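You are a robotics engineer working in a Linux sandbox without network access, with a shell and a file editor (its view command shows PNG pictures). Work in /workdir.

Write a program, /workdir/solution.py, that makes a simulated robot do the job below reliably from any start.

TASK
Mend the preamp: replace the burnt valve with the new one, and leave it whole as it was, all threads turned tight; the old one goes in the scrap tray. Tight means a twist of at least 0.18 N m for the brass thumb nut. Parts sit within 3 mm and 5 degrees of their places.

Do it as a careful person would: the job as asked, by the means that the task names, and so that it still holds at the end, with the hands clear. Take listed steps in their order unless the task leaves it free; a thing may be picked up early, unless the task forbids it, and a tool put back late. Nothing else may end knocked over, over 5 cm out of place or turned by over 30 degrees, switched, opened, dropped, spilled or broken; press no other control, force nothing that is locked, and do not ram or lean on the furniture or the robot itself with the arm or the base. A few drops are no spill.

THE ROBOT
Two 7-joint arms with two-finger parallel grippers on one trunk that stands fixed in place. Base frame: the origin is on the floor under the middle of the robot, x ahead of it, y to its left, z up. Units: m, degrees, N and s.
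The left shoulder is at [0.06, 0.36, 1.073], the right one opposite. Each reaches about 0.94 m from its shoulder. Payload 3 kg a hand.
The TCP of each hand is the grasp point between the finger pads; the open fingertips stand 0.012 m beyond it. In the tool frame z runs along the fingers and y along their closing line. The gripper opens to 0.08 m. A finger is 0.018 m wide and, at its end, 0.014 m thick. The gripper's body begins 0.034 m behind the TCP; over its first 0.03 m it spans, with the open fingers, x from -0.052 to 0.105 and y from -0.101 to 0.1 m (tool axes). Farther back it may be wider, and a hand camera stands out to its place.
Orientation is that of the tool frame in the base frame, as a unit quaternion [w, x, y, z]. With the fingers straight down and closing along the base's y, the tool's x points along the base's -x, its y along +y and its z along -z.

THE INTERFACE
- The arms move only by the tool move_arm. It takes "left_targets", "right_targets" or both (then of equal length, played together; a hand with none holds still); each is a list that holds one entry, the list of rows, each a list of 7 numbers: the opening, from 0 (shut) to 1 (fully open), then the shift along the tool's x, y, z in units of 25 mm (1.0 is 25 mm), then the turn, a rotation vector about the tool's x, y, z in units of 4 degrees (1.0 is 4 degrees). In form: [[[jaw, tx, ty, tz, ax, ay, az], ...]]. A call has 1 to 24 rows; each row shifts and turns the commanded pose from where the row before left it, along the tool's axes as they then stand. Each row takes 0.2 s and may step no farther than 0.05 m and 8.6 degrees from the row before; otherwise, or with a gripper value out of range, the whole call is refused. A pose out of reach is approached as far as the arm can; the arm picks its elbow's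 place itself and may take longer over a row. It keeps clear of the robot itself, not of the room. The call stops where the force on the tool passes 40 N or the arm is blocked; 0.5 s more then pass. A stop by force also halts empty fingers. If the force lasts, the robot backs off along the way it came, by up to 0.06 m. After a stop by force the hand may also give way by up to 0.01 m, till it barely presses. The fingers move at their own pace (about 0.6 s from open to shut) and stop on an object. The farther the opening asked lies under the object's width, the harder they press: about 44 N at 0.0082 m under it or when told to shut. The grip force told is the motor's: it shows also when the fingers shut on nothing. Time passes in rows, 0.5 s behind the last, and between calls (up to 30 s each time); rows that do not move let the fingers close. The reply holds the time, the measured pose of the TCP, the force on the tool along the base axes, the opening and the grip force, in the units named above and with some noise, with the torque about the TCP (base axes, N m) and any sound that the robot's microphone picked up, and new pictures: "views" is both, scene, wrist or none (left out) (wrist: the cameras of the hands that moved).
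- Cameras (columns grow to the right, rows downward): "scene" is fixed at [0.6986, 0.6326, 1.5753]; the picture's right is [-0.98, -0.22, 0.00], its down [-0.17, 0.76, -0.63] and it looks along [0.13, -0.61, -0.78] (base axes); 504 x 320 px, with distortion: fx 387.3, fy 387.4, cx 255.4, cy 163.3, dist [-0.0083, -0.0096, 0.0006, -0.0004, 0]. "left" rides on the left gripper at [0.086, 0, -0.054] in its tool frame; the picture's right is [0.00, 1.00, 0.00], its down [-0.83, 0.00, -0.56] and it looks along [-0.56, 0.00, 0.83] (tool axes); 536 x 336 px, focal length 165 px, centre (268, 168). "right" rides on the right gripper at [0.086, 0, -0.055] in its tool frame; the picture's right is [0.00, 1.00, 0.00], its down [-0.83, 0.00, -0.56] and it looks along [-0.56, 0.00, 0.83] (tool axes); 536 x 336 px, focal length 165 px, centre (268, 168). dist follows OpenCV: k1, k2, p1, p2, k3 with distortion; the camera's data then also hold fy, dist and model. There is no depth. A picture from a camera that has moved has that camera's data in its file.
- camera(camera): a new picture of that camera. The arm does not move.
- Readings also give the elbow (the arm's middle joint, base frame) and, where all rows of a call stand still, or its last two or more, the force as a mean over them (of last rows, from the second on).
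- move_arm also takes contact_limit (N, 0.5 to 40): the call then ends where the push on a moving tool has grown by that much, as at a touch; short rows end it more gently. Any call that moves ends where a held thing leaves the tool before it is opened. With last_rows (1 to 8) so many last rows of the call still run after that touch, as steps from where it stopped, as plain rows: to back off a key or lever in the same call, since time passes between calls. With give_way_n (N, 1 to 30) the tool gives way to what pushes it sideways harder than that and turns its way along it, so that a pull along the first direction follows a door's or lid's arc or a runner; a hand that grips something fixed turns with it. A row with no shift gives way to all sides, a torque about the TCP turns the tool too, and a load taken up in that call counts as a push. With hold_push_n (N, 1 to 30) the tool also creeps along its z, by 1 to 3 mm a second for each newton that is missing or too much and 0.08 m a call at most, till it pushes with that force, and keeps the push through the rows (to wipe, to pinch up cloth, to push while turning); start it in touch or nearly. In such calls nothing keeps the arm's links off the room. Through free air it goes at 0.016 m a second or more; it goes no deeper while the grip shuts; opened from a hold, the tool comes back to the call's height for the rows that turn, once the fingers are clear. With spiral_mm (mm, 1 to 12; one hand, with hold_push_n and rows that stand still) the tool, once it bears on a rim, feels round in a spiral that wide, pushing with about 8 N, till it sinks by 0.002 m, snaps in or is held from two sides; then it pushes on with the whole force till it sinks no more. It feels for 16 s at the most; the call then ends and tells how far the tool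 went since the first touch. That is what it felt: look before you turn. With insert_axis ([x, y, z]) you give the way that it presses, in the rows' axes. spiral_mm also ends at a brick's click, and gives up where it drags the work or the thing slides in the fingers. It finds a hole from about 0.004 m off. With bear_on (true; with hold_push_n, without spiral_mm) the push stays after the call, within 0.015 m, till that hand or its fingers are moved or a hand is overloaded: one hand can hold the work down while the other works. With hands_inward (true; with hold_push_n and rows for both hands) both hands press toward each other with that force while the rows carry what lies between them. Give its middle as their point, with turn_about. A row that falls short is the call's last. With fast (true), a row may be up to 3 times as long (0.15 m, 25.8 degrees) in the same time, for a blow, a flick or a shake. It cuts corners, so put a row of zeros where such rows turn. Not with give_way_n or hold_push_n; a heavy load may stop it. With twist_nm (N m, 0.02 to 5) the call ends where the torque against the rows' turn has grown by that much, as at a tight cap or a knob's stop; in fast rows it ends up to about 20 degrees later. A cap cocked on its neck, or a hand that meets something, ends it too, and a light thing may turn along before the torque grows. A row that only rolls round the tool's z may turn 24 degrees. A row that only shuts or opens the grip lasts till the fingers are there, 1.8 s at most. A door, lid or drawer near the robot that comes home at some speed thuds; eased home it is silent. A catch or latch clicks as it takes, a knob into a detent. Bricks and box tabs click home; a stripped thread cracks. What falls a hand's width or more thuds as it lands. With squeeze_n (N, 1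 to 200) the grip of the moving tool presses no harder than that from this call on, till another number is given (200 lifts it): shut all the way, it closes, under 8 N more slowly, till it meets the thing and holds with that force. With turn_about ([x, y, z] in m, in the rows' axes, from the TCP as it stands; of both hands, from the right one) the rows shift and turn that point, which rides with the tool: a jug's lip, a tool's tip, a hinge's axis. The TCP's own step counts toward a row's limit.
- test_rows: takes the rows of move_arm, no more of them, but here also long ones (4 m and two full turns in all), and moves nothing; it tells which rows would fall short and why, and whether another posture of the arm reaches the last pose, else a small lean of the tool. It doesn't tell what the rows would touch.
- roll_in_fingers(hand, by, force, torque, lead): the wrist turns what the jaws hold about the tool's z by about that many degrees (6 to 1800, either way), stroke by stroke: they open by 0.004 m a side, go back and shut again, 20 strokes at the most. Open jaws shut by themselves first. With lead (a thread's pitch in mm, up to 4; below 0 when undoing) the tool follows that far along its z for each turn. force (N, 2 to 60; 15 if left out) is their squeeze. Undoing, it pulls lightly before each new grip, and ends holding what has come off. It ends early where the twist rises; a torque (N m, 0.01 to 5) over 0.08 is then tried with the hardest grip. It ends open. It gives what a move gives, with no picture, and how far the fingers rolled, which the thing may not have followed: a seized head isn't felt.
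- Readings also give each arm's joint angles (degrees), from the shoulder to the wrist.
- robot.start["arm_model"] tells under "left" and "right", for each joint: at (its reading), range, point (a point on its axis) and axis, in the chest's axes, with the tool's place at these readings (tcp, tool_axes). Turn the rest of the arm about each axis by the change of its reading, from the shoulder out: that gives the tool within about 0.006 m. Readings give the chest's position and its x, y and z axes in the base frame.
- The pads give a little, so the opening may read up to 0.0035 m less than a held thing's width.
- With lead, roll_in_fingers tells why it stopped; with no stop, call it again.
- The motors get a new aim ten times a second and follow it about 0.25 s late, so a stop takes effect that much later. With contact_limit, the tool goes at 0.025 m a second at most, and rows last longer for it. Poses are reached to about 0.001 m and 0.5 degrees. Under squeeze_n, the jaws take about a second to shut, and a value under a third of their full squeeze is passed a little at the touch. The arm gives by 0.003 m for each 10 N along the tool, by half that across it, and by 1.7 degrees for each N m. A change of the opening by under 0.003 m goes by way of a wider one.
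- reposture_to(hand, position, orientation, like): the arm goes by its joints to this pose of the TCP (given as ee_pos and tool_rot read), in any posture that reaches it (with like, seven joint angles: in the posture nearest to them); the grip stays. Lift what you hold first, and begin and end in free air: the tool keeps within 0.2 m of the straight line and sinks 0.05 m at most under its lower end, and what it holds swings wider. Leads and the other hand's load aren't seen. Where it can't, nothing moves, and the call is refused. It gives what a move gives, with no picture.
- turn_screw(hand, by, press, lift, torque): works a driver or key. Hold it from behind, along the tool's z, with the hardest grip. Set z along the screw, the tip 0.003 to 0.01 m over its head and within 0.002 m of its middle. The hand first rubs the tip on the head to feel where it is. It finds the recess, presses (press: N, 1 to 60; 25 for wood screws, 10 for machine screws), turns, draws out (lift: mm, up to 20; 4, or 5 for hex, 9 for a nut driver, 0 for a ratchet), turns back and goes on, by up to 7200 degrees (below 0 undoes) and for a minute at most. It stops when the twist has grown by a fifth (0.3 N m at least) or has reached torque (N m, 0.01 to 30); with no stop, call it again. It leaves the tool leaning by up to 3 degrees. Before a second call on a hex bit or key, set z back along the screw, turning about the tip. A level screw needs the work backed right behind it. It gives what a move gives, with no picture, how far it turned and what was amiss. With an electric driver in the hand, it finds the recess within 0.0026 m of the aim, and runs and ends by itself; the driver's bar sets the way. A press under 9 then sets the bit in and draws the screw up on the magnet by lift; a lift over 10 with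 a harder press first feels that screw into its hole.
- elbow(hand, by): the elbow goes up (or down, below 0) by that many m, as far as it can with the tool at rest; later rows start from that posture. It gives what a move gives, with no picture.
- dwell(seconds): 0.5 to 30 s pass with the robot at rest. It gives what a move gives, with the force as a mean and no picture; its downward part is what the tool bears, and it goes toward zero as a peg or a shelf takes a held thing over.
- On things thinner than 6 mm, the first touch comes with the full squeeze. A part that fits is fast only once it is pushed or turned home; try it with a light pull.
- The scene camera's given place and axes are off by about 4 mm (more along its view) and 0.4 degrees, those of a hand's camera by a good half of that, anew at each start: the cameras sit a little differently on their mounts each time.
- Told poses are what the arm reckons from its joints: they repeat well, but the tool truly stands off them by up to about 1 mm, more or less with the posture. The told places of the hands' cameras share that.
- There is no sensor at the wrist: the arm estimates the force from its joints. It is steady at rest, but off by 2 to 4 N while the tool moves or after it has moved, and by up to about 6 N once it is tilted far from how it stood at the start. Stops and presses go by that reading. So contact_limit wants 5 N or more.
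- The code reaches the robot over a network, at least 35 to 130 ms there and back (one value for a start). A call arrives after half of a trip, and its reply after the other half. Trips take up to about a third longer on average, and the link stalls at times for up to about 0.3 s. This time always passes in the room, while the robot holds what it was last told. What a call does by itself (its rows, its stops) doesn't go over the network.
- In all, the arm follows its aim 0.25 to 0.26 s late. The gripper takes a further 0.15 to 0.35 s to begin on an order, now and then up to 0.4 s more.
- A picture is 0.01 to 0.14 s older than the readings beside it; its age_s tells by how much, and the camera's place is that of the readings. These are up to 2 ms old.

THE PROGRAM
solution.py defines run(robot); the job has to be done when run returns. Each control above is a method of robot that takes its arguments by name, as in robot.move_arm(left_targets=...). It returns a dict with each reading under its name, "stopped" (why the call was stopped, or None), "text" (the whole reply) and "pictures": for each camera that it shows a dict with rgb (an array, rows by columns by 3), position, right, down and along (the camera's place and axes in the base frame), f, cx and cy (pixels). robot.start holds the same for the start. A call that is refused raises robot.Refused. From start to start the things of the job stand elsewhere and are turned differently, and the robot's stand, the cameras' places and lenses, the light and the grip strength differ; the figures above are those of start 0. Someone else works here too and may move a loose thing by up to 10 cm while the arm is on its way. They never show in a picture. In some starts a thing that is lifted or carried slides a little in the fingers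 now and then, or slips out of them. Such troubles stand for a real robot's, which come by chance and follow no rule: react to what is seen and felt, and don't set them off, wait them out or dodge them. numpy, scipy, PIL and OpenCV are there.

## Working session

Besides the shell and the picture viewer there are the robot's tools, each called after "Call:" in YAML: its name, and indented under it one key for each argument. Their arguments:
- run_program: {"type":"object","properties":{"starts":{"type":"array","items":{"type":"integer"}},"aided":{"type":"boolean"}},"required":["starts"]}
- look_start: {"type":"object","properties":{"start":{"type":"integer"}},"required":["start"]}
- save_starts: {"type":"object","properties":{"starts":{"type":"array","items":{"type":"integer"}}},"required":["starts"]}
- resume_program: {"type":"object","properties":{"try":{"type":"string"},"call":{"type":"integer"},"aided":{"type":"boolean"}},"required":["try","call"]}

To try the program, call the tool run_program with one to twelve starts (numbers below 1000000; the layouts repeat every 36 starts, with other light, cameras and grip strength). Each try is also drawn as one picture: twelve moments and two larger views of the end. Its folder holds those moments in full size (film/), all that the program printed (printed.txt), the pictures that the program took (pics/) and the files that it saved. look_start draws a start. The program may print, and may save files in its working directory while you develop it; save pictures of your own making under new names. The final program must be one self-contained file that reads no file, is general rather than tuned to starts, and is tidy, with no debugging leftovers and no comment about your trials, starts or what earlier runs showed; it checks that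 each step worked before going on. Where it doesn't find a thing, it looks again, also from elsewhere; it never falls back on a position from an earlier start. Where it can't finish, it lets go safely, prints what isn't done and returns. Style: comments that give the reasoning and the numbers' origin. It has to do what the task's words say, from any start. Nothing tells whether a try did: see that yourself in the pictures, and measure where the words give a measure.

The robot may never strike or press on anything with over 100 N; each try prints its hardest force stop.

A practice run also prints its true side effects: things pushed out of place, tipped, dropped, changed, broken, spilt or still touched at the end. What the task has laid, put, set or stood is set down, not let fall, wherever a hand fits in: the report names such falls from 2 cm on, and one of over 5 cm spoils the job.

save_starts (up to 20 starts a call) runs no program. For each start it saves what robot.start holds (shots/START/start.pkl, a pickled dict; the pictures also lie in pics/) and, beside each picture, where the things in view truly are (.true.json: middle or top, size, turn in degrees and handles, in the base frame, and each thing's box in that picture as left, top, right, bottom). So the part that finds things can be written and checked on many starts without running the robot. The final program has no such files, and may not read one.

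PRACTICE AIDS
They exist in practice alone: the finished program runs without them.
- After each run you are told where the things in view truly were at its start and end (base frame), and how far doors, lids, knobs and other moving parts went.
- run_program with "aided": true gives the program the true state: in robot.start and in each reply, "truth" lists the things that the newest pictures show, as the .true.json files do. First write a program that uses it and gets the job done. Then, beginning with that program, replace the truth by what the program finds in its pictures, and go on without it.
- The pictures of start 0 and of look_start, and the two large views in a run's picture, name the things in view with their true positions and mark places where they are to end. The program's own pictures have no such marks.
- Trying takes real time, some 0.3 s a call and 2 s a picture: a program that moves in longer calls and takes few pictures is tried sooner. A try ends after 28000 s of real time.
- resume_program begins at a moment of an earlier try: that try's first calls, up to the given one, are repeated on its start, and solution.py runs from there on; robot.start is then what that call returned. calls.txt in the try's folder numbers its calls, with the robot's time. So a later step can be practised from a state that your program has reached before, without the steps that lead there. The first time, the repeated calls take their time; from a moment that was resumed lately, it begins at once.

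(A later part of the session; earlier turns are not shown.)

```bash
cd /workdir; cat src/c_arm.py src/d_things.py
```

```text
# ---------------------------------------------------------------- The arms ----

class Setback(Exception):
    """A step did not work; it can be tried again."""


def needed(pose):
    if pose is None:
        raise Setback('there is no room for the hand')
    return pose


def tool_axes(yaw, lean):
    """Fingers down, the hand's camera looking along yaw; lean swings the fingertips that way too."""
    return spin(yaw) @ pitch(lean) @ np.diag([-1.0, 1.0, -1.0])


def plate(x0, x1, y0, y1, z):
    """A level rectangle as points, close enough together that no stud or wall slips between them unseen."""
    xs, ys = (np.linspace(a, b, int(abs(b - a) / 0.012) + 2) for a, b in ((x0, x1), (y0, y1)))
    return np.array([(x, y, z) for x in xs for y in ys])


class Arm:
    """One arm. Rows are steps from the pose last commanded, so that pose (the aim) is kept beside the measured one."""

    def __init__(self, robot, side, rest, usual_lean):
        self.robot, self.side, self.rest, self.usual_lean = robot, side, np.array(rest), usual_lean
        self.shoulder = np.array([0.06, 0.36 if side == 'left' else -0.36, 1.073])
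        self.mount_error = np.zeros(6)
        self.held, self.held_yaw, self.dropped = None, 0.0, None
        self.sag = 0.0  # How far the held part may have slid down in the fingers, as far as that has been felt.
        self.yaw, self.lean, self.sounds = 0.0, usual_lean, []
        self.read(robot.start)
        self.jaw = min(self.gap, 0.08)
        self.adopt_measured()

    def read(self, reply):
        w, x, y, z = reply[self.side + '_tool_rot']
        self.position, self.axes = np.array(reply[self.side + '_ee_pos']), Rotation.from_quat([x, y, z, w]).as_matrix()
        self.gap, self.stopped = reply[self.side + '_finger_gap'], reply.get('stopped') or ''
        self.sounds += [sound for sound in ('pop', 'snap') if sound in str(reply.get('heard'))]

    def adopt_measured(self):
        self.aim, self.aim_axes = self.position.copy(), self.axes
        self.yaw += wrap(bearing(self.axes[:, 1]) - 90 - self.yaw)

    def reaches(self, point, yaw, lean):
        """The wrist lies 0.21 m behind the TCP and, by the arm's model, gets 0.8 m from the shoulder."""
        return np.linalg.norm(point - 0.21 * tool_axes(yaw, lean)[:, 2] - self.shoulder) < 0.803

    def underside(self, jaw):
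        """Points on the underside of the hand and of its load, from the TCP, with the hand at yaw 0."""
        hand = [plate(-0.02, 0.02, -0.103, 0.103, -0.034),  # The bar on which the fingers run.
                plate(-0.052, -0.029, -0.021, 0.021, -0.045),  # The housing behind it.
                plate(0.064, 0.106, -0.021, 0.021, -0.038)]  # The camera.
        for side in (1, -1):
            hand += [plate(-0.009, 0.009, side * jaw / 2, side * (jaw / 2 + 0.015), 0.012),
                     plate(-0.011, 0.011, side * jaw / 2, side * (jaw / 2 + 0.027), -0.007)]
        points = [np.vstack(hand) @ tool_axes(0, self.lean).T]
        if self.held:
            # Counted 5 mm short, so that the pose in which it stands on its foot is a free one.
            points += [plate(*block[:4], 0.005 - self.held.grip) @ spin(self.held_yaw).T for block in self.held.blocks]
        return np.vstack(points)

    def row_to(self, jaw, point, yaw):
        """The row that takes the aim to this pose. A tilt too large for one row is left for the next ones."""
        turn = np.degrees(Rotation.from_matrix(self.aim_axes.T @ tool_axes(yaw, self.lean)).as_rotvec())
        if np.hypot(*turn[:2]) > 1e-6:
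            turn *= min(1.0, 8.5 / np.linalg.norm(turn))
        shift = self.aim_axes.T @ (point - self.aim)
        self.aim_axes = self.aim_axes @ Rotation.from_rotvec(np.radians(turn)).as_matrix()
        self.jaw, self.aim, self.yaw = jaw, np.array(point), yaw
        return np.round([jaw / 0.08, *shift / 0.025, *turn / 4], 9).tolist()

    def play(self, way, **options):
        """Goes through (jaw, point, yaw) waypoints, a row each. Tells whether a stop ended that early."""
        for first in range(0, len(way), 24):
            start, rows = self.aim, [self.row_to(*waypoint) for waypoint in way[first:first + 24]]
            try:
                self.read(self.robot.move_arm(**{self.side + '_targets': [rows]}, **options))
            except self.robot.Refused as refusal:
                self.adopt_measured()
                raise Setback(f'a move was refused: {refusal}')
            fell_short = np.linalg.norm(self.position - self.aim) > 0.008 or \
                Rotation.from_matrix(self.axes.T @ self.aim_axes).magnitude() > np.radians(3)
            # After a touch the robot keeps its aim on the line of the rows; after other stops it takes the true pose.
            if "on the row's line" in self.stopped:
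                course = self.aim - start
                self.aim = start + course * ((self.position - start) @ course) / (course @ course + 1e-12)
            elif self.stopped or fell_short or 'hold_push_n' in options:
                self.adopt_measured()
            if self.held and (self.gap < self.held.width / 2 or 'left the tool' in self.stopped):
                self.held, self.dropped = None, self.held
                raise Setback(f'the {self.dropped.name} slipped out of the fingers')
            if self.stopped:
                return True
        return False

    def move(self, point=None, yaw=None, jaw=None, step=0.035, turn=7.0, **options):
        """A straight move, in rows of at most step m and turn degrees; what is left out stays as it is."""
        point = self.aim if point is None else np.asarray(point, float)
        yaw, jaw = self.yaw if yaw is None else yaw, self.jaw if jaw is None else jaw
        tilt = np.degrees(Rotation.from_matrix(self.aim_axes.T @ tool_axes(self.yaw, self.lean)).magnitude())
        rows = max(np.linalg.norm(point - self.aim) / step, (abs(yaw - self.yaw) + tilt) / turn)
        shares = np.linspace(0, 1, max(1, int(np.ceil(rows - 1e-3))) + 1)[1:]
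        return self.play([(jaw, self.aim + s * (point - self.aim), self.yaw + s * (yaw - self.yaw)) for s in shares],
                         **options)

    def approach(self, point):
        """Goes slowly down to a point in free air and makes good what the aim had drifted. Tells whether it touched.

        A press leaves the robot's own aim a few mm from where the hand stood, and no reading tells by how much.
        """
        touched = self.move(point, step=0.005, contact_limit=8)
        if not touched and np.linalg.norm(self.position - point) > 0.0005:
            yaw = self.yaw
            self.adopt_measured()
            touched = self.move(point, yaw, contact_limit=8)
        return touched

    def touch_down(self, lowest):
        """Sinks at 10 mm a second till it touches; 5 N is the least that the force estimate can tell."""
        return self.move(at_height(self.aim, lowest), step=0.002, contact_limit=5)

    def press(self, force, **options):
        self.play([(self.jaw, self.aim, self.yaw)] * 2, hold_push_n=force, **options)

    def look(self):
        picture = self.robot.camera(camera=self.side)['pictures'][self.side]
        view = View(picture, picture['rgb'].shape[0] - 3, self.mount_error)
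        view.last_row = view.project(self.position + self.axes @ [0.011, 0, 0.014])[1]
        return view


# ---------------------------------------------------------------- The things ----
# Sizes were measured on the things themselves, in the hand camera's pictures and by touch.

class Thing:
    """Something on the table. blocks are the (front, back, right, left, top) boxes that it fills, in its own frame.

    It has an outline for each way in which it can rest, the upright one first. Upright, it looks the same again
    when turned by period; a round thing has none.
    """

    def __init__(self, name, blocks, outlines, period=None):
        self.name, self.upright_blocks, self.outlines, self.period = name, blocks, outlines, period
        self.spot = self.holder = self.seat = None

    @property
    def place(self):
        under = self.holder and self.holder.place
        return Place(under.to_base(self.seat), under.yaw) if under else self.spot

    @property
    def blocks(self):
        return self.upright_blocks

    def stand(self, place):
        self.spot, self.holder = place, None

    def sit(self, holder, seat):
        self.spot, self.holder, self.seat = None, holder, np.array(seat, float)


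class Part(Thing):
    """A thing to be gripped.

    width: between the pads. waist: how far over its foot the TCP takes it. home: its foot in the preamp's frame.
    lip: if it stands higher than this over its home, it has landed on the rim of its seat. push: what seats it, in N.
    parking: where on the table it is least in the way of the later steps.
    """

    def __init__(self, name, blocks, outlines, width, waist, home, lip, push, parking, period=None):
        super().__init__(name, blocks, outlines, period)
        self.width, self.waist, self.home, self.lip, self.push = width, waist, np.array(home, float), lip, push
        self.parking = parking
        self.opening = width + 0.022
        self.tilt = 0  # Kept also while it is in the hand.
        self.engaged, self.tight = 0, False  # For a nut: by how many flats it is screwed on, and whether it is tight.

    @property
    def blocks(self):
        if not self.tilt:
            return self.upright_blocks
        return [(min(front, self.waist - top), self.waist, right, left, self.width / 2 + back)
                for front, back, right, left, top in self.upright_blocks]

    @property
    def grip(self):
        """The TCP's height over the ground: at most 2 cm down a fallen part, and with the fingertips clear."""
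        return max(self.width - 0.02 if self.tilt else self.waist, 0.018)

    def stand(self, place):
        super().stand(place)
        self.tilt = place.tilt if place else self.tilt
        self.engaged, self.tight = 0, False

    def sit(self, holder, seat):
        super().sit(holder, seat)
        self.tilt = 0


def fallen(rims, tilt=90, step=0.004, sure=0.65, slack=0.0):
    """The outline of a part that has toppled."""
    return Outline(rims, step, sure, range(0, 360, 15) if tilt % 180 else None, slack, tilt)


def frame(half_x, half_y, top):
    """The four walls of a tray as blocks."""
    return [(x - 0.003, x + 0.003, -half_y, half_y, top) for x in (0.003 - half_x, half_x - 0.003)] + \
        [(-half_x, half_x, y - 0.003, y + 0.003, top) for y in (0.003 - half_y, half_y - 0.003)]


def square(half, top, y=0.0):
    return -half, half, y - half, y + half, top


def make_preamp():
    """Its frame lies on the red deck, in the middle of the valve's socket."""
    blocks = [(-0.042, 0.108, -0.145, 0.105, 0),  # The chassis.
              (-0.06, -0.042, -0.115, 0, -0.017),  # The knobs.
              (0.044, 0.099, -0.136, -0.066, 0.058),  # The transformer.
              (0.064, 0.092, 0.058, 0.086, 0.046),  # The capacitor.
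              square(0.018, 0.012), square(0.003, 0.012, STUD), square(0.003, 0.012, -STUD)]
    # The front panel is cream; the other faces are as red as the deck.
    front, others = np.split(rectangle(RED, -0.0412, 0.108, -0.145, 0.105, 0, 30), [30])
    return Thing('preamp', blocks, [Outline([front, walled(others, 0.05)], 0.008, 0.55, range(-48, 49, 6))], 360)


def make_spare_tray():
    """A square of green felt with a black ring that holds the new valve."""
    rims = [rectangle(GREEN, -0.042, 0.042, -0.042, 0.042, 0.005), walled(arc(GREEN, 0.021, 0.005, 'out'), -0.014)]
    return Thing('spare valve tray', [*frame(0.05, 0.05, 0.012), square(0.021, 0.019)],
                 [Outline(rims, 0.006, 0.45, range(-45, 45, 10))], 90)


def make_scrap_tray():
    edge = walled(rectangle(ORANGE, -0.05, 0.05, -0.065, 0.065, 0.028), 0.025)
    x, y, _ = edge[:, 1].T
    rims = [edge[(x > -0.049) | (abs(y) > 0.04)]]  # A white label covers the middle of its front.
    # The slack allows for the right hand's camera, which is not calibrated.
    return Thing('scrap tray', frame(0.05, 0.065, 0.028),
                 [Outline(rims, 0.008, 0.8, range(-90, 90, 10), slack=0.005)], 180)


def make_stud():
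    """A bright pin that stands out of the cage's black flange."""
    return Thing('stud', [], [Outline([turned(LIGHT, [(0.003, 0.002), (0.003, 0.0125)])], 0.001, 0.6)])


def make_nut(side):
    """A head on a thin collar; fallen, it leans on both, stands on its rim or lies on its head.

    Its home is where its thread begins.
    """
    rims = [turned(BRASS, [(0.007, 0), (0.0131, 0.0075), (0.0131, 0.016)]),
            arc(DARK, 0.0028, 0.016, 'in', count=16), arc(DARK, 0.0028, 0, 'in', (-UP, 0), count=16)]
    outlines = [Outline(rims, 0.003, 0.75), *(fallen([toppled(rims, tilt, 0.012)], tilt) for tilt in (50, 90, 180))]
    name = 'left thumb nut' if side > 0 else 'right thumb nut'
    return Part(name, [square(0.013, 0.016)], outlines, width=0.024, waist=0.012,
                home=(0, side * STUD, 0.009), lip=0.002, push=5, parking=(0.62, 0.15 + side * 0.15))


def make_cage():
    """A black box with a flange on each side."""
    rims = [walled(rectangle(DARK, -0.027, 0.027, -0.027, 0.027, 0.07, 8), 0.068)]
    for side in (1, -1):
        rims += [walled(line(DARK, (x, side * 0.04, 0.002), (x, side * 0.082, 0.002), (-np.sign(x), 0, 0)), 0.002)
                 for x in (-0.014, 0.014)]
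        rims += [line(DARK, (-0.014, side * 0.082, 0.002), (0.014, side * 0.082, 0.002), (0, -side, 0), count=6)]
    corners = [line(DARK, (0.027 * x, 0.027 * y, 0), (0.027 * x, 0.027 * y, 0.07), (-x, -y, 0), ((x, 0, 0), (0, y, 0)))
               for x in (1, -1) for y in (1, -1)]
    outlines = [Outline(rims, 0.005, 0.6, range(-90, 90, 6)), fallen([toppled(rims + corners, 90, 0.044)], step=0.006)]
    return Part('valve cage', [square(0.027, 0.07), (-0.014, 0.014, -0.082, 0.082, 0.003)], outlines, width=0.054,
                waist=0.044, home=(0, 0, 0), lip=0.009, push=6, parking=(0.62, 0.15), period=180)


def make_can():
    """Its side mirrors the table. Upright it is known by its bright top and the hole in that; lying, by a band of
    highlights along its back, and the hole or the wide bore tells its ends apart."""
    hole, bore = arc(DARK, 0.0055, 0.0588, 'in'), arc(DARK, 0.015, 0, 'in', (-UP, 0))
    lying = [rectangle(LIGHT, -0.029, 0.029, -0.011, 0.011, 0.025, 16), toppled([hole, bore], 90, 0.029)]
    outlines = [Outline([hole, arc(DARK, 0.015, 0.0588, 'out')], 0.003, 0.6),
                fallen(lying, step=0.006, sure=0.55, slack=0.003)]
    return Part('valve shield can', [square(0.017, 0.058)], outlines, width=0.033, waist=0.029,
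                home=(0, 0, 0.002), lip=0.006, push=8, parking=(0.68, 0.39))


def make_valve(name, outlines):
    return Part(name, [square(0.011, 0.05)], outlines, width=0.021, waist=0.029,
                home=(0, 0, 0.002), lip=0.005, push=13, parking=(0.62, -0.09))


def make_burnt_valve():
    """A white dome on a dark body."""
    rims = [arc(DARK, 0.0105, 0.0372, 'down', span=(110, 250), count=16)]
    for side in (1, -1):
        rims += [line(DARK, (0, side * 0.011, 0.012), (0, side * 0.011, 0.028), (0, -side, 0), count=8),
                 line(DARK, (0, side * 0.011, 0.034), (0, side * 0.01, 0.044), (0, side, 0), count=5)]
    glass = turned(ODD, [(0.0105, 0), (0.0105, 0.041), (0.008, 0.047), (0.003, 0.05)])
    return make_valve('burnt valve', [Outline(rims, 0.003, 0.62), fallen([toppled([glass], 90, 0.029)])])


def make_new_valve():
    """Clear glass. Upright, little shows but its mirrored dome and its foot; lying, a green band near the foot and
    the glints on the dome."""
    rims = [arc(ODD, 0.011, 0.041, 'in', span=(-130, 130)), arc(ODD, 0.0105, 0.0, 'in', span=(120, 240), count=10)]
    glints = arc(LIGHT, 0.006, 0.016, 'in', count=12)
    glints[:, 1, 0] -= 0.014
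    lying = [toppled([stripe(GREEN, 0.011, 0.005, 0.011)], 90, 0.029), glints]
    return make_valve('new valve', [Outline(rims, 0.003, 0.62, slack=0.0015), fallen(lying, sure=0.74, slack=0.002)])
```

```bash
cd /workdir; sed -n 1,310p src/e_job.py
```

```text
# ---------------------------------------------------------------- The job ----

class Job:
    def __init__(self, robot):
        self.left = Arm(robot, 'left', (0.58, 0.42, 1.0), 0)
        self.right = Arm(robot, 'right', (0.52, -0.4, 1.02), 15)  # Upright it would not reach all of the scrap tray.
        self.preamp = make_preamp()
        self.trays = self.spare_tray, self.scrap_tray = make_spare_tray(), make_scrap_tray()
        self.nuts, self.cage, self.can = [make_nut(1), make_nut(-1)], make_cage(), make_can()
        self.burnt, self.new = make_burnt_valve(), make_new_valve()
        self.parts = [*self.nuts, self.cage, self.can, self.burnt, self.new]  # Each covers the next.
        self.things = [self.preamp, *self.trays, *self.parts]
        for part in self.parts[:-1]:
            part.sit(self.preamp, part.home)
        for nut in self.nuts:
            nut.engaged, nut.tight = THREAD, True
        self.new.sit(self.spare_tray, IN_RING)
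        self.surveyed = self.knocked_loose = False

    # ---- Moving among the things ----

    def tops(self, points, margin, skip):
        """For each point, the height of the highest thing within margin of it, as seen from above."""
        tops = np.full(points.shape[:-1], TABLE)
        for thing in self.things:
            if thing.place and thing is not skip:
                x, y, _ = np.moveaxis(thing.place.to_local(points), -1, 0)
                for front, back, right, left, top in thing.blocks:
                    near = (x > front - margin) & (x < back + margin) & (y > right - margin) & (y < left + margin)
                    tops[near] = np.maximum(tops[near], thing.place.point[2] + top)
        return tops

    def floor(self, arm, points, yaws, jaw, margin, skip=None):
        """For each pose, the lowest TCP height that keeps hand and load over everything within margin of them."""
        under = arm.underside(jaw)
        covered = np.stack([under @ spin(yaw).T for yaw in yaws]) + np.asarray(points)[:, None]
        return (self.tops(covered, margin, skip or arm.held) - under[:, 2]).max(1)

    def travel(self, arm, point, yaw, jaw=None):
        """Goes over to point, or as near down to it as keeps the hand 15 mm or more from all things.

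        An empty hand goes up, across and down. A load is carried just over whatever lies under it, so that it
        falls little if it slips: a valve would not survive 7 cm. A tall part then even stays between the fingers,
        but hangs lower by the clearance that it had. So it gets more at each step up, and feels its way down.
        """
        jaw, tall = arm.jaw if jaw is None else jaw, arm.held not in (None, *self.nuts)
        points, yaws = np.linspace(arm.aim, point, 40), np.linspace(arm.yaw, yaw, 40)
        floor = self.floor(arm, points, yaws, max(jaw, arm.jaw), 0.015) + 0.018
        if tall:
            climb = floor - np.minimum.accumulate(np.minimum(floor, arm.aim[2] - 0.01))
            floor += arm.sag + np.interp(climb, (0, 0.012, 0.12), (0, 0.012, 0.024))
        levels = np.maximum(np.maximum(floor[:-1], floor[1:]), min(arm.aim[2], point[2]))
        if not arm.held:
            levels[:] = max(floor.max(), arm.aim[2], point[2])
        steps = [0, *(np.flatnonzero(np.diff(levels)) + 1), len(levels)]
        legs = [(at_height(points[k], levels[begin]), yaws[k], jaw if k else arm.jaw)
                for begin, end in zip(steps, steps[1:]) for k in (begin, end)]
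        for leg in (*legs, (at_height(point, max(point[2], floor[-1])), yaw, jaw)):
            if tall and leg[0][2] < arm.aim[2] - 0.001:
                if arm.move(*leg, step=0.005, contact_limit=8):
                    arm.sag += 0.015
                    return self.travel(arm, point, yaw)
            elif np.linalg.norm(leg[0] - arm.aim) > 1e-4 or leg[1:] != (arm.yaw, arm.jaw):
                if arm.move(*leg, step=0.025):
                    raise Setback(f'the {arm.side} hand met something on its way')

    def roomy_pose(self, arm, poses, jaw, skip=None):
        """The first of these (point, yaw) poses with room for the hand, or None; less room will do if need be."""
        poses = [pose for pose in poses if arm.reaches(*pose, arm.lean)]
        for margin in (0.025, 0.015, 0.009, 0.004) if poses else ():
            points, yaws = map(np.array, zip(*poses))
            free = self.floor(arm, points, yaws, jaw, margin, skip) < points[:, 2] - 0.001
            if free.any():
                return poses[free.argmax()]
        return None

    def rest(self, arm):
        self.travel(arm, arm.rest, 0)

    def ground(self, points):
        """The height on which a loose part would stand at each of these points."""
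        x, y, _ = self.preamp.place.to_local(points).T
        return np.where((x > -0.041) & (x < 0.108) & (y > -0.145) & (y < 0.105), DECK, TABLE)

    # ---- Finding the things ----

    def find(self, thing, view, centre, reach, in_passing=False):
        """A thing's place by a picture, or None.

        One that stood upright is first tried where it was. Else it is sought within reach of centre, and if it
        may have fallen, in all its ways of resting. Only plain proof moves a thing that is seen in passing.
        """
        last = thing.place
        upright = last is None or last.tilt == 0
        fits = []
        for outline in thing.outlines[:1] if upright else thing.outlines:
            fits += [fit for fit in ([outline.fit(view, last)] if last else []) if fit[0] >= outline.sure]
            if upright and fits:
                break
            grid = table_grid(outline.step)
            grid = grid[(apart(grid, centre) < reach) & (apart(grid, last.point) < 0.11 if in_passing else True)]
            grid[:, 2] = DECK if thing is self.preamp else TABLE if thing in self.trays else self.ground(grid)
            for guess in outline.scan(view, grid[view.sees(grid)]):
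                share, place = outline.fit(view, guess)
                if share >= max(outline.sure, 0.8 * in_passing) and not self.is_mistaken(thing, place, view):
                    fits.append((share, place))
        place = max(fits, key=lambda fit: fit[0])[1] if fits else None
        if place and last and not place.tilt % 180:
            # Of the yaws that look alike, it has most likely kept the one nearest to what it had.
            place.yaw = last.yaw + (wrap(place.yaw - last.yaw, thing.period) if thing.period else 0)
        if place and thing in self.nuts and place.point[2] > TABLE:
            place.tilt = None  # Brass mirrors the red deck, which blurs its outline too much to tell how it lies.
        return place

    def is_mistaken(self, part, place, view):
        """Whether the line of sight through a part at this place meets another thing, which is then what was seen."""
        if not isinstance(part, Part):
            return False
        sight = place.point + (part.width / 2 if place.tilt else part.waist) * UP - view.origin
        line_of_sight = view.origin + np.linspace(0, (place.point[2] + 0.007 - view.origin[2]) / sight[2] * sight, 100)
        return (self.tops(line_of_sight, 0, part) > line_of_sight[:, 2]).any()

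    def look_for(self, arm, wanted=None):
        """Takes a picture and notes where wanted stands, and any loose thing in view that has been moved.

        Tells whether wanted was seen.
        """
        view = arm.look()
        reach = 1.2 * (view.origin[2] - TABLE)  # Farther out the view is too flat.
        for thing in self.things:
            if thing is not wanted and thing.spot and thing.spot.tilt == 0:
                # A passing glance is less exact than a close look, so a small shift is not believed.
                place = self.find(thing, view, arm.aim, reach, in_passing=True)
                if place and apart(place.point, thing.spot.point) > 0.02:
                    thing.stand(place)
        place = wanted and self.find(wanted, view, arm.aim, reach)
        if place:
            wanted.stand(place)
        return place is not None

    def search(self, arm, thing):
        """Goes from lookout to lookout, the nearest to a thing's last place first; yields when it seems in sight.

        A second round, with the hand turned, looks behind things and allows for its having been knocked over.
        """
        last = thing.place
        lookouts = [np.array([x, y, 0.91]) for x in (0.61, 0.73, 0.85) for y in np.arange(-0.35, 0.66, 0.125)]
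        lookouts.sort(key=lambda point: apart(point, last.point if last else arm.aim))
        for yaw in (0, -120):
            for point in (point for point in lookouts if arm.reaches(point, yaw, arm.lean)):
                self.travel(arm, point, yaw)
                if self.look_for(arm, thing):
                    yield
                    thing.stand(last)
            last = last and Place(last.point, last.yaw, None)
            thing.stand(last)
        raise Setback(f'the {thing.name} was not found')

    def locate(self, arm, thing, viewpoint):
        """Looks at a thing from close by until it stands as it was last seen. If it is not there, a search goes on."""
        search = self.search(arm, thing)
        for _ in range(10):
            before = thing.place
            self.travel(arm, *viewpoint())
            if not self.look_for(arm, thing):
                next(search)
            elif apart(before.point, thing.place.point) < 0.006:
                return
        raise Setback(f'the {thing.name} does not keep its place')

    def locate_preamp(self, jaw=None):
        """From over the socket three edges of the deck show, and none of its red sides."""
        preamp = self.preamp
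        self.locate(self.left, preamp, lambda: (at_height(preamp.place.point, 0.85), preamp.place.yaw, jaw))

    def discover(self, arm, y, *things):
        """The first look at things, from high over that part of the table."""
        self.travel(arm, np.array([0.72, y, 0.98]), 0, 0.08)
        for thing in things:
            if not self.look_for(arm, thing):
                next(self.search(arm, thing))

    def survey(self):
        """Finds the preamp and the trays, and calibrates the left hand's camera on the preamp's deck."""
        self.discover(self.right, -0.2, self.scrap_tray)
        self.rest(self.right)
        self.discover(self.left, 0.15, self.preamp, self.spare_tray)
        self.locate_preamp()
        arm, place, views = self.left, self.preamp.place, [self.left.look()]
        for turn in (60, 0, -90, -150):
            arm.move(at_height(place.point, 0.94), place.yaw + turn)
            views.append(arm.look())
        mount_error, miss = calibrate(views, self.preamp.outlines[0], place)
        if miss > 0.8:
            raise Setback('the views of the preamp do not agree')
        arm.mount_error, self.surveyed = mount_error, True

    # ---- Picking up and setting down ----

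    def plan_grasp(self, arm, part):
        """The pose in which to grip a part, or None. Sets the hand's lean for it.

        The cage is gripped across its flanges, a lying part across its axis; the hand turns as little as can be.
        At the foot of a wall it has to lean away from that, and to take the part a little off its middle.
        """
        place = part.place
        yaws = place.yaw + np.arange(-360, 361, 180 if part.period or part.tilt in (50, 90) else 10)
        yaws = sorted(yaws[(yaws > -150) & (yaws < HIGHEST_YAW)], key=lambda yaw: abs(yaw - wrap(place.yaw, 60)))
        for arm.lean, aside in ((arm.usual_lean, 0), (20, -0.005), (-25, 0.005), (20, -0.013)):
            poses = [(place.point + spin(yaw) @ [aside, 0, part.grip], yaw) for yaw in yaws]
            pose = self.roomy_pose(arm, poses, part.opening, part)
            if pose:
                return pose
        return None

    def locate_part(self, arm, part):
        """Looks from over the grasp, where nothing is in the camera's way."""
        def viewpoint():
            point, yaw = self.plan_grasp(arm, part) or (part.place.point + part.grip * UP, 0)
            arm.lean = arm.usual_lean if arm.reaches(point + 0.07 * UP, yaw, arm.usual_lean) else 20
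            return point + 0.07 * UP, yaw, part.opening

        if part.holder is self.preamp:
            self.locate_preamp(part.opening)
        else:
            self.locate(arm, part.holder or part, viewpoint)

    def close_on(self, arm, part, point, yaw, opening):
        self.travel(arm, point, yaw, opening)
        if arm.approach(point):
            raise Setback(f'the fingers met something on the way to the {part.name}')
        arm.move(jaw=0)
        if not (0.5 if part.tilt is None else 0.85) * part.width < arm.gap < part.width + 0.004:
            arm.move(jaw=opening)
            part.stand(part.place)  # It is not on its seat, if it had one, and must be sought by its own look.
            raise Setback(f'the fingers missed the {part.name}')

    def pick(self, arm, part):
        self.locate_part(arm, part)
        if part in self.nuts and not self.plan_grasp(arm, part):
            part.tilt = None  # With no room to heed how it lies, it is taken anyhow and laid in the open first.
        point, yaw = needed(self.plan_grasp(arm, part))
        self.close_on(arm, part, point, yaw, part.opening)
        arm.held, arm.held_yaw, arm.sag = part, part.place.yaw - yaw, 0.0
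        # Slowly till it is clear of its seat: a quick lift swings by a few mm, which would jam it there.
        if arm.move(point + 0.02 * UP, step=0.003, contact_limit=30):
            arm.move(point, step=0.003)
            arm.held = None
            arm.move(jaw=part.opening)
            raise Setback(f'the {part.name} is stuck')
        part.stand(None)
        arm.sounds.clear()

    def release(self, arm, foot):
        part, arm.held = arm.held, None
        part.stand(Place(at_height(arm.position, foot), arm.yaw + arm.held_yaw, part.tilt))
        arm.move(jaw=part.opening)
        arm.lean = arm.usual_lean

    def set_down(self, arm, point, yaw):
        """Feels the last of the way down, as the part may have slid in the fingers, and lets go once it stands."""
        part = arm.held
        self.travel(arm, point, yaw)
        if not arm.touch_down(point[2] - 0.012):
            raise Setback(f'the {part.name} found nothing to stand on')
        self.release(arm, point[2] - part.grip)

    def park(self, arm):
        """Stands the held part on a free patch of the table, after a look that nothing has been moved there."""
        part = arm.held
        spots = [np.array([x, y, TABLE + part.grip]) for x in np.arange(0.62, 0.75, 0.025)
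                 for y in np.arange(-0.2, 0.6, 0.025)]
        poses = [(spot, 0) for spot in sorted(spots, key=lambda spot: apart(spot, part.parking))]
        self.travel(arm, needed(self.roomy_pose(arm, poses, part.opening))[0] + 0.03 * UP, 0)
        self.look_for(arm)
        self.set_down(arm, *needed(self.roomy_pose(arm, poses, part.opening)))

    def take_off(self, part):
        if part.engaged:
            self.unscrew(part)
        else:
            self.pick(self.left, part)
        self.park(self.left)

    def gather(self, part):
        """Takes a fallen part off the deck or, while the hand has no room for that, the parts that stand beside it."""
        if not self.is_on_stud(part):
            self.locate_part(self.left, part)
            if self.fitted() and not self.plan_grasp(self.left, part):
                part = self.fitted()[0]
        self.left.lean = 0
        self.take_off(part)

    def is_scrapped(self):
        """Whether the burnt valve is inside the scrap tray, by a look at the tray from where all its rim shows."""
        tray = self.scrap_tray
        self.locate(self.right, tray, lambda: (tray.place.point + 0.16 * UP, 0))
        seat = tray.place.to_local(self.burnt.place.point)
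        if abs(seat[0]) < 0.04 and abs(seat[1]) < 0.055:
            self.burnt.sit(tray, seat)
        return self.burnt.holder is tray

    def scrap(self, part):
        """The scrap tray is out of the left arm's reach, so the right one fetches the valve from the table."""
        arm, tray = self.right, self.scrap_tray
        self.rest(self.left)
        if self.is_scrapped():
            return  # It has slipped from the fingers into the tray.
```

```bash
cd /workdir; sed -n 311,620p src/e_job.py; cat src/f_run.py; dev/mk.sh dev/w_log.py dev/w_vis.py
```

```text
        self.pick(arm, part)
        self.travel(arm, tray.place.point + 0.085 * UP, 0)
        self.look_for(arm)
        shifts = [(x, y, 0.004 + part.grip) for x in (-0.025, 0, 0.025) for y in (-0.03, -0.015, 0, 0.015, 0.03)]
        poses = [(tray.place.to_base(shift), yaw) for shift in sorted(shifts, key=np.linalg.norm)
                 for yaw in sorted(range(-60, 91, 15), key=abs)]
        self.set_down(arm, *needed(self.roomy_pose(arm, poses, part.opening)))
        if not self.is_scrapped():
            raise Setback('the burnt valve missed the scrap tray')

    def raise_up(self, part):
        """Turns the fallen part in the hand toward upright, on the free left end of the table.

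        It is laid down there, gripped anew with the hand leaning one way and put back with the hand leaning the other.
        That turns it by up to 77 degrees, and from the last 13 it settles on its foot by itself.
        """
        arm, (most, least) = self.left, RIGHTING
        others = np.array([thing.place.point for thing in self.things if thing.place])
        point = max((np.array([x, 0.56, TABLE + part.grip]) for x in (0.66, 0.72, 0.78)),
                    key=lambda point: min(apart(others, point).min(), 0.16))
        self.set_down(arm, point, 90 if abs(wrap(arm.held_yaw)) < 90 else -90)
        self.travel(arm, point + 0.04 * UP, 90)
        arm.lean = min(least + part.tilt, most)
        arm.move()
        part.stand(Place(part.place.point, 90, None))
        if not arm.approach(point):
            arm.move(jaw=0)
            arm.move(point + 0.025 * UP, step=0.005)
            arm.lean = least
            arm.move()
            arm.touch_down(TABLE + 0.012)
            arm.move(jaw=part.opening)
        arm.move(point + 0.07 * UP, step=0.01)
        arm.lean = 0

    def fetch(self, part):
        """Takes up a part so that it is upright and straight in the hand."""
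        arm = self.left
        for _ in range(6):
            self.pick(arm, part)
            if arm.lean or part.tilt is None:
                self.park(arm)
            elif part.tilt:
                self.raise_up(part)
            else:
                return
        raise Setback(f'the {part.name} does not stand up')

    # ---- Fitting ----

    def lower_onto_seat(self, part, yaw, feel_round):
        """Brings the held part down on its seat, feeling for that if it lands on the lip. Tells how high it stands."""
        arm = self.left
        seat = self.preamp.place.to_base(part.home) + part.grip * UP
        self.travel(arm, seat, yaw)
        if arm.approach(seat + (part.lip + 0.01) * UP):
            arm.sag = arm.position[2] - seat[2]
            raise Setback(f'the {part.name} hangs too low or askew in the fingers')
        arm.touch_down(seat[2] - 0.008)
        if feel_round or arm.position[2] - seat[2] > part.lip:
            arm.press(part.push, spiral_mm=4.5)
        else:
            arm.press(part.push)
        arm.sag = max(arm.position[2] - seat[2], 0)
        return arm.position[2] - seat[2]

    def fit(self, part):
        """Valve and can snap as they go home; the cage only comes to stand on the deck."""
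        arm = self.left
        self.fetch(part)
        for attempt in range(2):
            self.locate_preamp()
            yaw = self.preamp.place.yaw - arm.held_yaw
            height = self.lower_onto_seat(part, yaw if abs(yaw) < HIGHEST_YAW else wrap(yaw, 180), attempt > 0)
            if abs(height) < part.lip if part is self.cage else arm.sounds[-1:] == ['snap']:
                self.release(arm, DECK)
                part.sit(self.preamp, part.home)
                return
            arm.move(arm.aim + 0.016 * UP, step=0.003)
        raise Setback(f'the {part.name} does not go home')

    # ---- The nuts ----

    def window(self, nut):
        """The yaws between which the hand turns a nut: one flat apart, so that each stroke grips the next flats.

        More than 32 degrees off square the hand meets the cage. Where the wrist's range cuts the window short,
        the closing fingers turn the nut the rest of the way.
        """
        square_on = self.preamp.place.yaw - 90 * np.sign(nut.home[1])
        high = min(square_on + FLAT / 2, HIGHEST_YAW)
        return max(high - FLAT, square_on - 32), high

    def grip_nut(self, nut):
        """Grips a nut on its stud, coming down square to the cage where there is most room. Gives its window."""
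        self.locate_preamp(0.036)
        low, high = self.window(nut)
        yaw = min(self.preamp.place.yaw - 90 * np.sign(nut.home[1]), high)
        self.close_on(self.left, nut, nut.place.point + nut.grip * UP, yaw, 0.036)
        return low, high

    def is_on_stud(self, part):
        """Feels for a nut that was last known near its stud, where it would stand too high for its outline."""
        place = part.place
        if part not in self.nuts or apart(place.point, self.preamp.place.to_base(part.home)) > 0.015:
            return False
        part.sit(self.preamp, part.home)
        try:
            self.grip_nut(part)
        except Setback:
            part.stand(Place(place.point, place.yaw, None))
            return False
        part.engaged = 1  # Perhaps it has taken its thread.
        self.left.move(jaw=0.036)
        return True

    def regrip(self, begin, end):
        """Waypoints that open the fingers clear of a nut's corners, swing them back and shut them again."""
        point = self.left.aim
        return [(0.031, point, yaw) for yaw in np.linspace(end, begin, 3)] + [(0, point, begin)]

    def turn(self, nut, begin, end, flats):
        """Turns a nut by strokes from one yaw to the other; the hand stands at the latter and ends there, shut."""
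        arm = self.left
        for done in range(0, flats, 3):
            # The last row only lets the wrist catch up before the fingers open.
            stroke = self.regrip(begin, end) + [(0, arm.aim, yaw) for yaw in ((begin + end) / 2, end, end)]
            strokes = min(3, flats - done)
            if arm.play(stroke * strokes) or abs(arm.gap - nut.width) > 0.004:
                raise Setback(f'the fingers lost the {nut.name}')
            nut.engaged = max(nut.engaged + (strokes if begin > end else -strokes), 1)

    def lifts_off(self, nut):
        """Pulls lightly on the gripped nut. If its thread holds it, the hand comes back."""
        arm, point = self.left, self.left.aim
        arm.held, arm.held_yaw = nut, 0.0
        if not arm.move(point + 0.01 * UP, step=0.001, contact_limit=6):
            nut.stand(None)
            return True
        arm.held = None
        nut.sit(self.preamp, nut.home)
        arm.move(point, step=0.002)
        return False

    def unscrew(self, nut):
        """Ends with the nut in the hand."""
        low, high = self.grip_nut(nut)
        nut.tight = False
        self.left.move(yaw=high, turn=4)
        self.turn(nut, low, high, nut.engaged)
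        for _ in range(THREAD // 3):
            if self.lifts_off(nut):
                return
            self.turn(nut, low, high, 3)
        raise Setback(f'the {nut.name} does not come off')

    def aim_at_stud(self, nut):
        """Brings the held nut over its stud and corrects the preamp's place by a look at that.

        A look from over the socket would take the nut above the cage, from where it could fall out of reach.
        """
        arm, stud = self.left, make_stud()
        stud.stand(Place(at_height(self.preamp.place.to_base(nut.home), DECK)))
        self.travel(arm, stud.place.point + 0.057 * UP, self.window(nut)[1])
        place = self.find(stud, arm.look(), stud.place.point, 0.008)
        if not place:
            raise Setback('a stud is not where it was')
        self.preamp.place.point += place.point - stud.place.point

    def start_thread(self, nut):
        """Sets the nut on its stud and gives it a first stroke, after which it must hold against a pull."""
        self.locate_preamp()
        self.fetch(nut)
        low, high = self.window(nut)
        for attempt in range(3):
            self.aim_at_stud(nut)
            self.lower_onto_seat(nut, high, attempt > 0)
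            self.left.move(yaw=low, turn=6)
            if not self.lifts_off(nut):
                nut.engaged = 1
                return self.left.move(jaw=0.036)
        raise Setback(f'the {nut.name} does not take its thread')

    def stands_fast(self, low, high):
        """A slow tightening stroke. Tells whether the nut stood fast and forced the fingers over its corners.

        The twist that the arm reports is too noisy for 0.18 N m, but the opening is exact: it stays the same while
        the nut follows, and changes by 0.8 mm or more if it does not. To spread fingers that press with 32 N or
        more on flats 10 mm long takes over 0.3 N m.
        """
        arm, gaps = self.left, []
        arm.play(self.regrip(high, low))
        for yaw in np.linspace(high, low, 4)[1:]:
            if arm.move(yaw=yaw, turn=5):
                raise Setback('the hand met something while tightening a nut')
            gaps.append(arm.gap)
        return np.ptp(gaps) > 0.0005

    def screw_on(self, nut):
        arm = self.left
        if not nut.engaged:
            self.start_thread(nut)
        low, high = self.grip_nut(nut)
        arm.move(yaw=low, turn=4)
        self.turn(nut, high, low, THREAD - nut.engaged)
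        in_a_row = 0
        for _ in range(THREAD):
            # Once may be the fingers settling from the corners onto the flats.
            in_a_row = in_a_row + 1 if self.stands_fast(low, high) else 0
            if in_a_row == 3:
                nut.tight = True
                return arm.move(jaw=0.036)
        nut.stand(nut.place)
        raise Setback(f'the {nut.name} does not get tight')

    # ---- Setbacks ----

    def follow_fall(self, arm):
        """Finds the part that has slipped out of the fingers. Right over a seat it has most likely dropped back."""
        part, arm.dropped = arm.dropped, None
        arm.move(jaw=part.opening)
        arm.lean = arm.usual_lean
        home = self.preamp.place.to_base(part.home)
        foot = home if apart(arm.position, home) < 0.012 else at_height(arm.position, self.ground(arm.position))
        part.stand(Place(foot, arm.yaw + arm.held_yaw, None))
        if part is self.new and apart(foot, self.spare_tray.place.point) < 0.012:
            part.sit(self.spare_tray, IN_RING)
        elif not self.is_on_stud(part):
            self.locate_part(arm, part)

    def recover(self):
        """Empties the hands: a held part is stood on the table, so that the next try grips it anew."""
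        for arm in (self.right, self.left):
            if arm.dropped:
                self.follow_fall(arm)
            elif arm.held:
                part = arm.held
                self.park(arm)
                part.place.tilt = None  # Perhaps it was not upright after all.
            elif arm.jaw == 0:
                arm.move(jaw=min(arm.gap + 0.01, 0.08))
            arm.lean = arm.usual_lean
        self.rest(self.right)
        # Valve and can pop as they leave their catches. If that was not a pull, both have to be fitted anew.
        self.knocked_loose = self.new.holder is self.preamp and (self.knocked_loose or 'pop' in self.left.sounds)

    # ---- The whole job ----

    def fitted(self):
        return [part for part in self.parts if part.holder is self.preamp]

    def steps(self):
        """What is left to do, as (name, action). It follows from where the parts are, and so takes in any setback."""
        def each(wording, action, parts):
            return [(wording.format(part.name), partial(action, part)) for part in parts]

        coming_off = self.fitted() if self.burnt.holder is self.preamp or self.knocked_loose else []
        staying = [part for part in self.fitted() if part not in coming_off]
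        on_deck = [part for part in self.parts if part.spot and part.spot.point[2] > DECK - 0.01]
        scrap = [] if self.burnt.holder is self.scrap_tray else [self.burnt]
        missing = [part for part in (self.new, self.can, self.cage) if part not in staying]
        # The right nut goes first: it has less room, and if it falls there the cage may have to come off again.
        slack = [nut for nut in self.nuts[::-1] if not (nut in staying and nut.tight)]
        return [*([] if self.surveyed else [('find the preamp and the trays', self.survey)]),
                *each('take the fallen {} off the deck', self.gather, on_deck),
                *each('take off the {}', self.take_off, coming_off),
                *each('put the {} in the scrap tray', self.scrap, scrap),
                *each('fit the {}', self.fit, missing),
                *each('screw on the {}', self.screw_on, slack)]

    def attempt(self, action):
        try:
            action()
        except Exception as setback:  # Whatever went wrong, the hands must still be emptied.
            print(f'Setback: {setback}.')
            return False
        return True

    def next_step(self):
        self.recover()
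        for _, action in self.steps()[:1]:
            action()

    def clear_hands(self):
        self.recover()
        self.rest(self.left)

    def do(self):
        """Goes on till nothing is left, six setbacks come in a row or it has taken five times the usual 12 steps."""
        in_a_row = 0
        for _ in range(60):
            in_a_row = 0 if self.attempt(self.next_step) else in_a_row + 1
            if in_a_row == 6 or not self.steps():
                break
        for _ in range(3):
            if self.attempt(self.clear_hands):
                break
        left_to_do = '; '.join(name for name, _ in self.steps())
        print(f'Not done: {left_to_do}.' if left_to_do else 'The preamp is mended.')


def run(robot):
    Job(robot).do()
1300 solution.py
```

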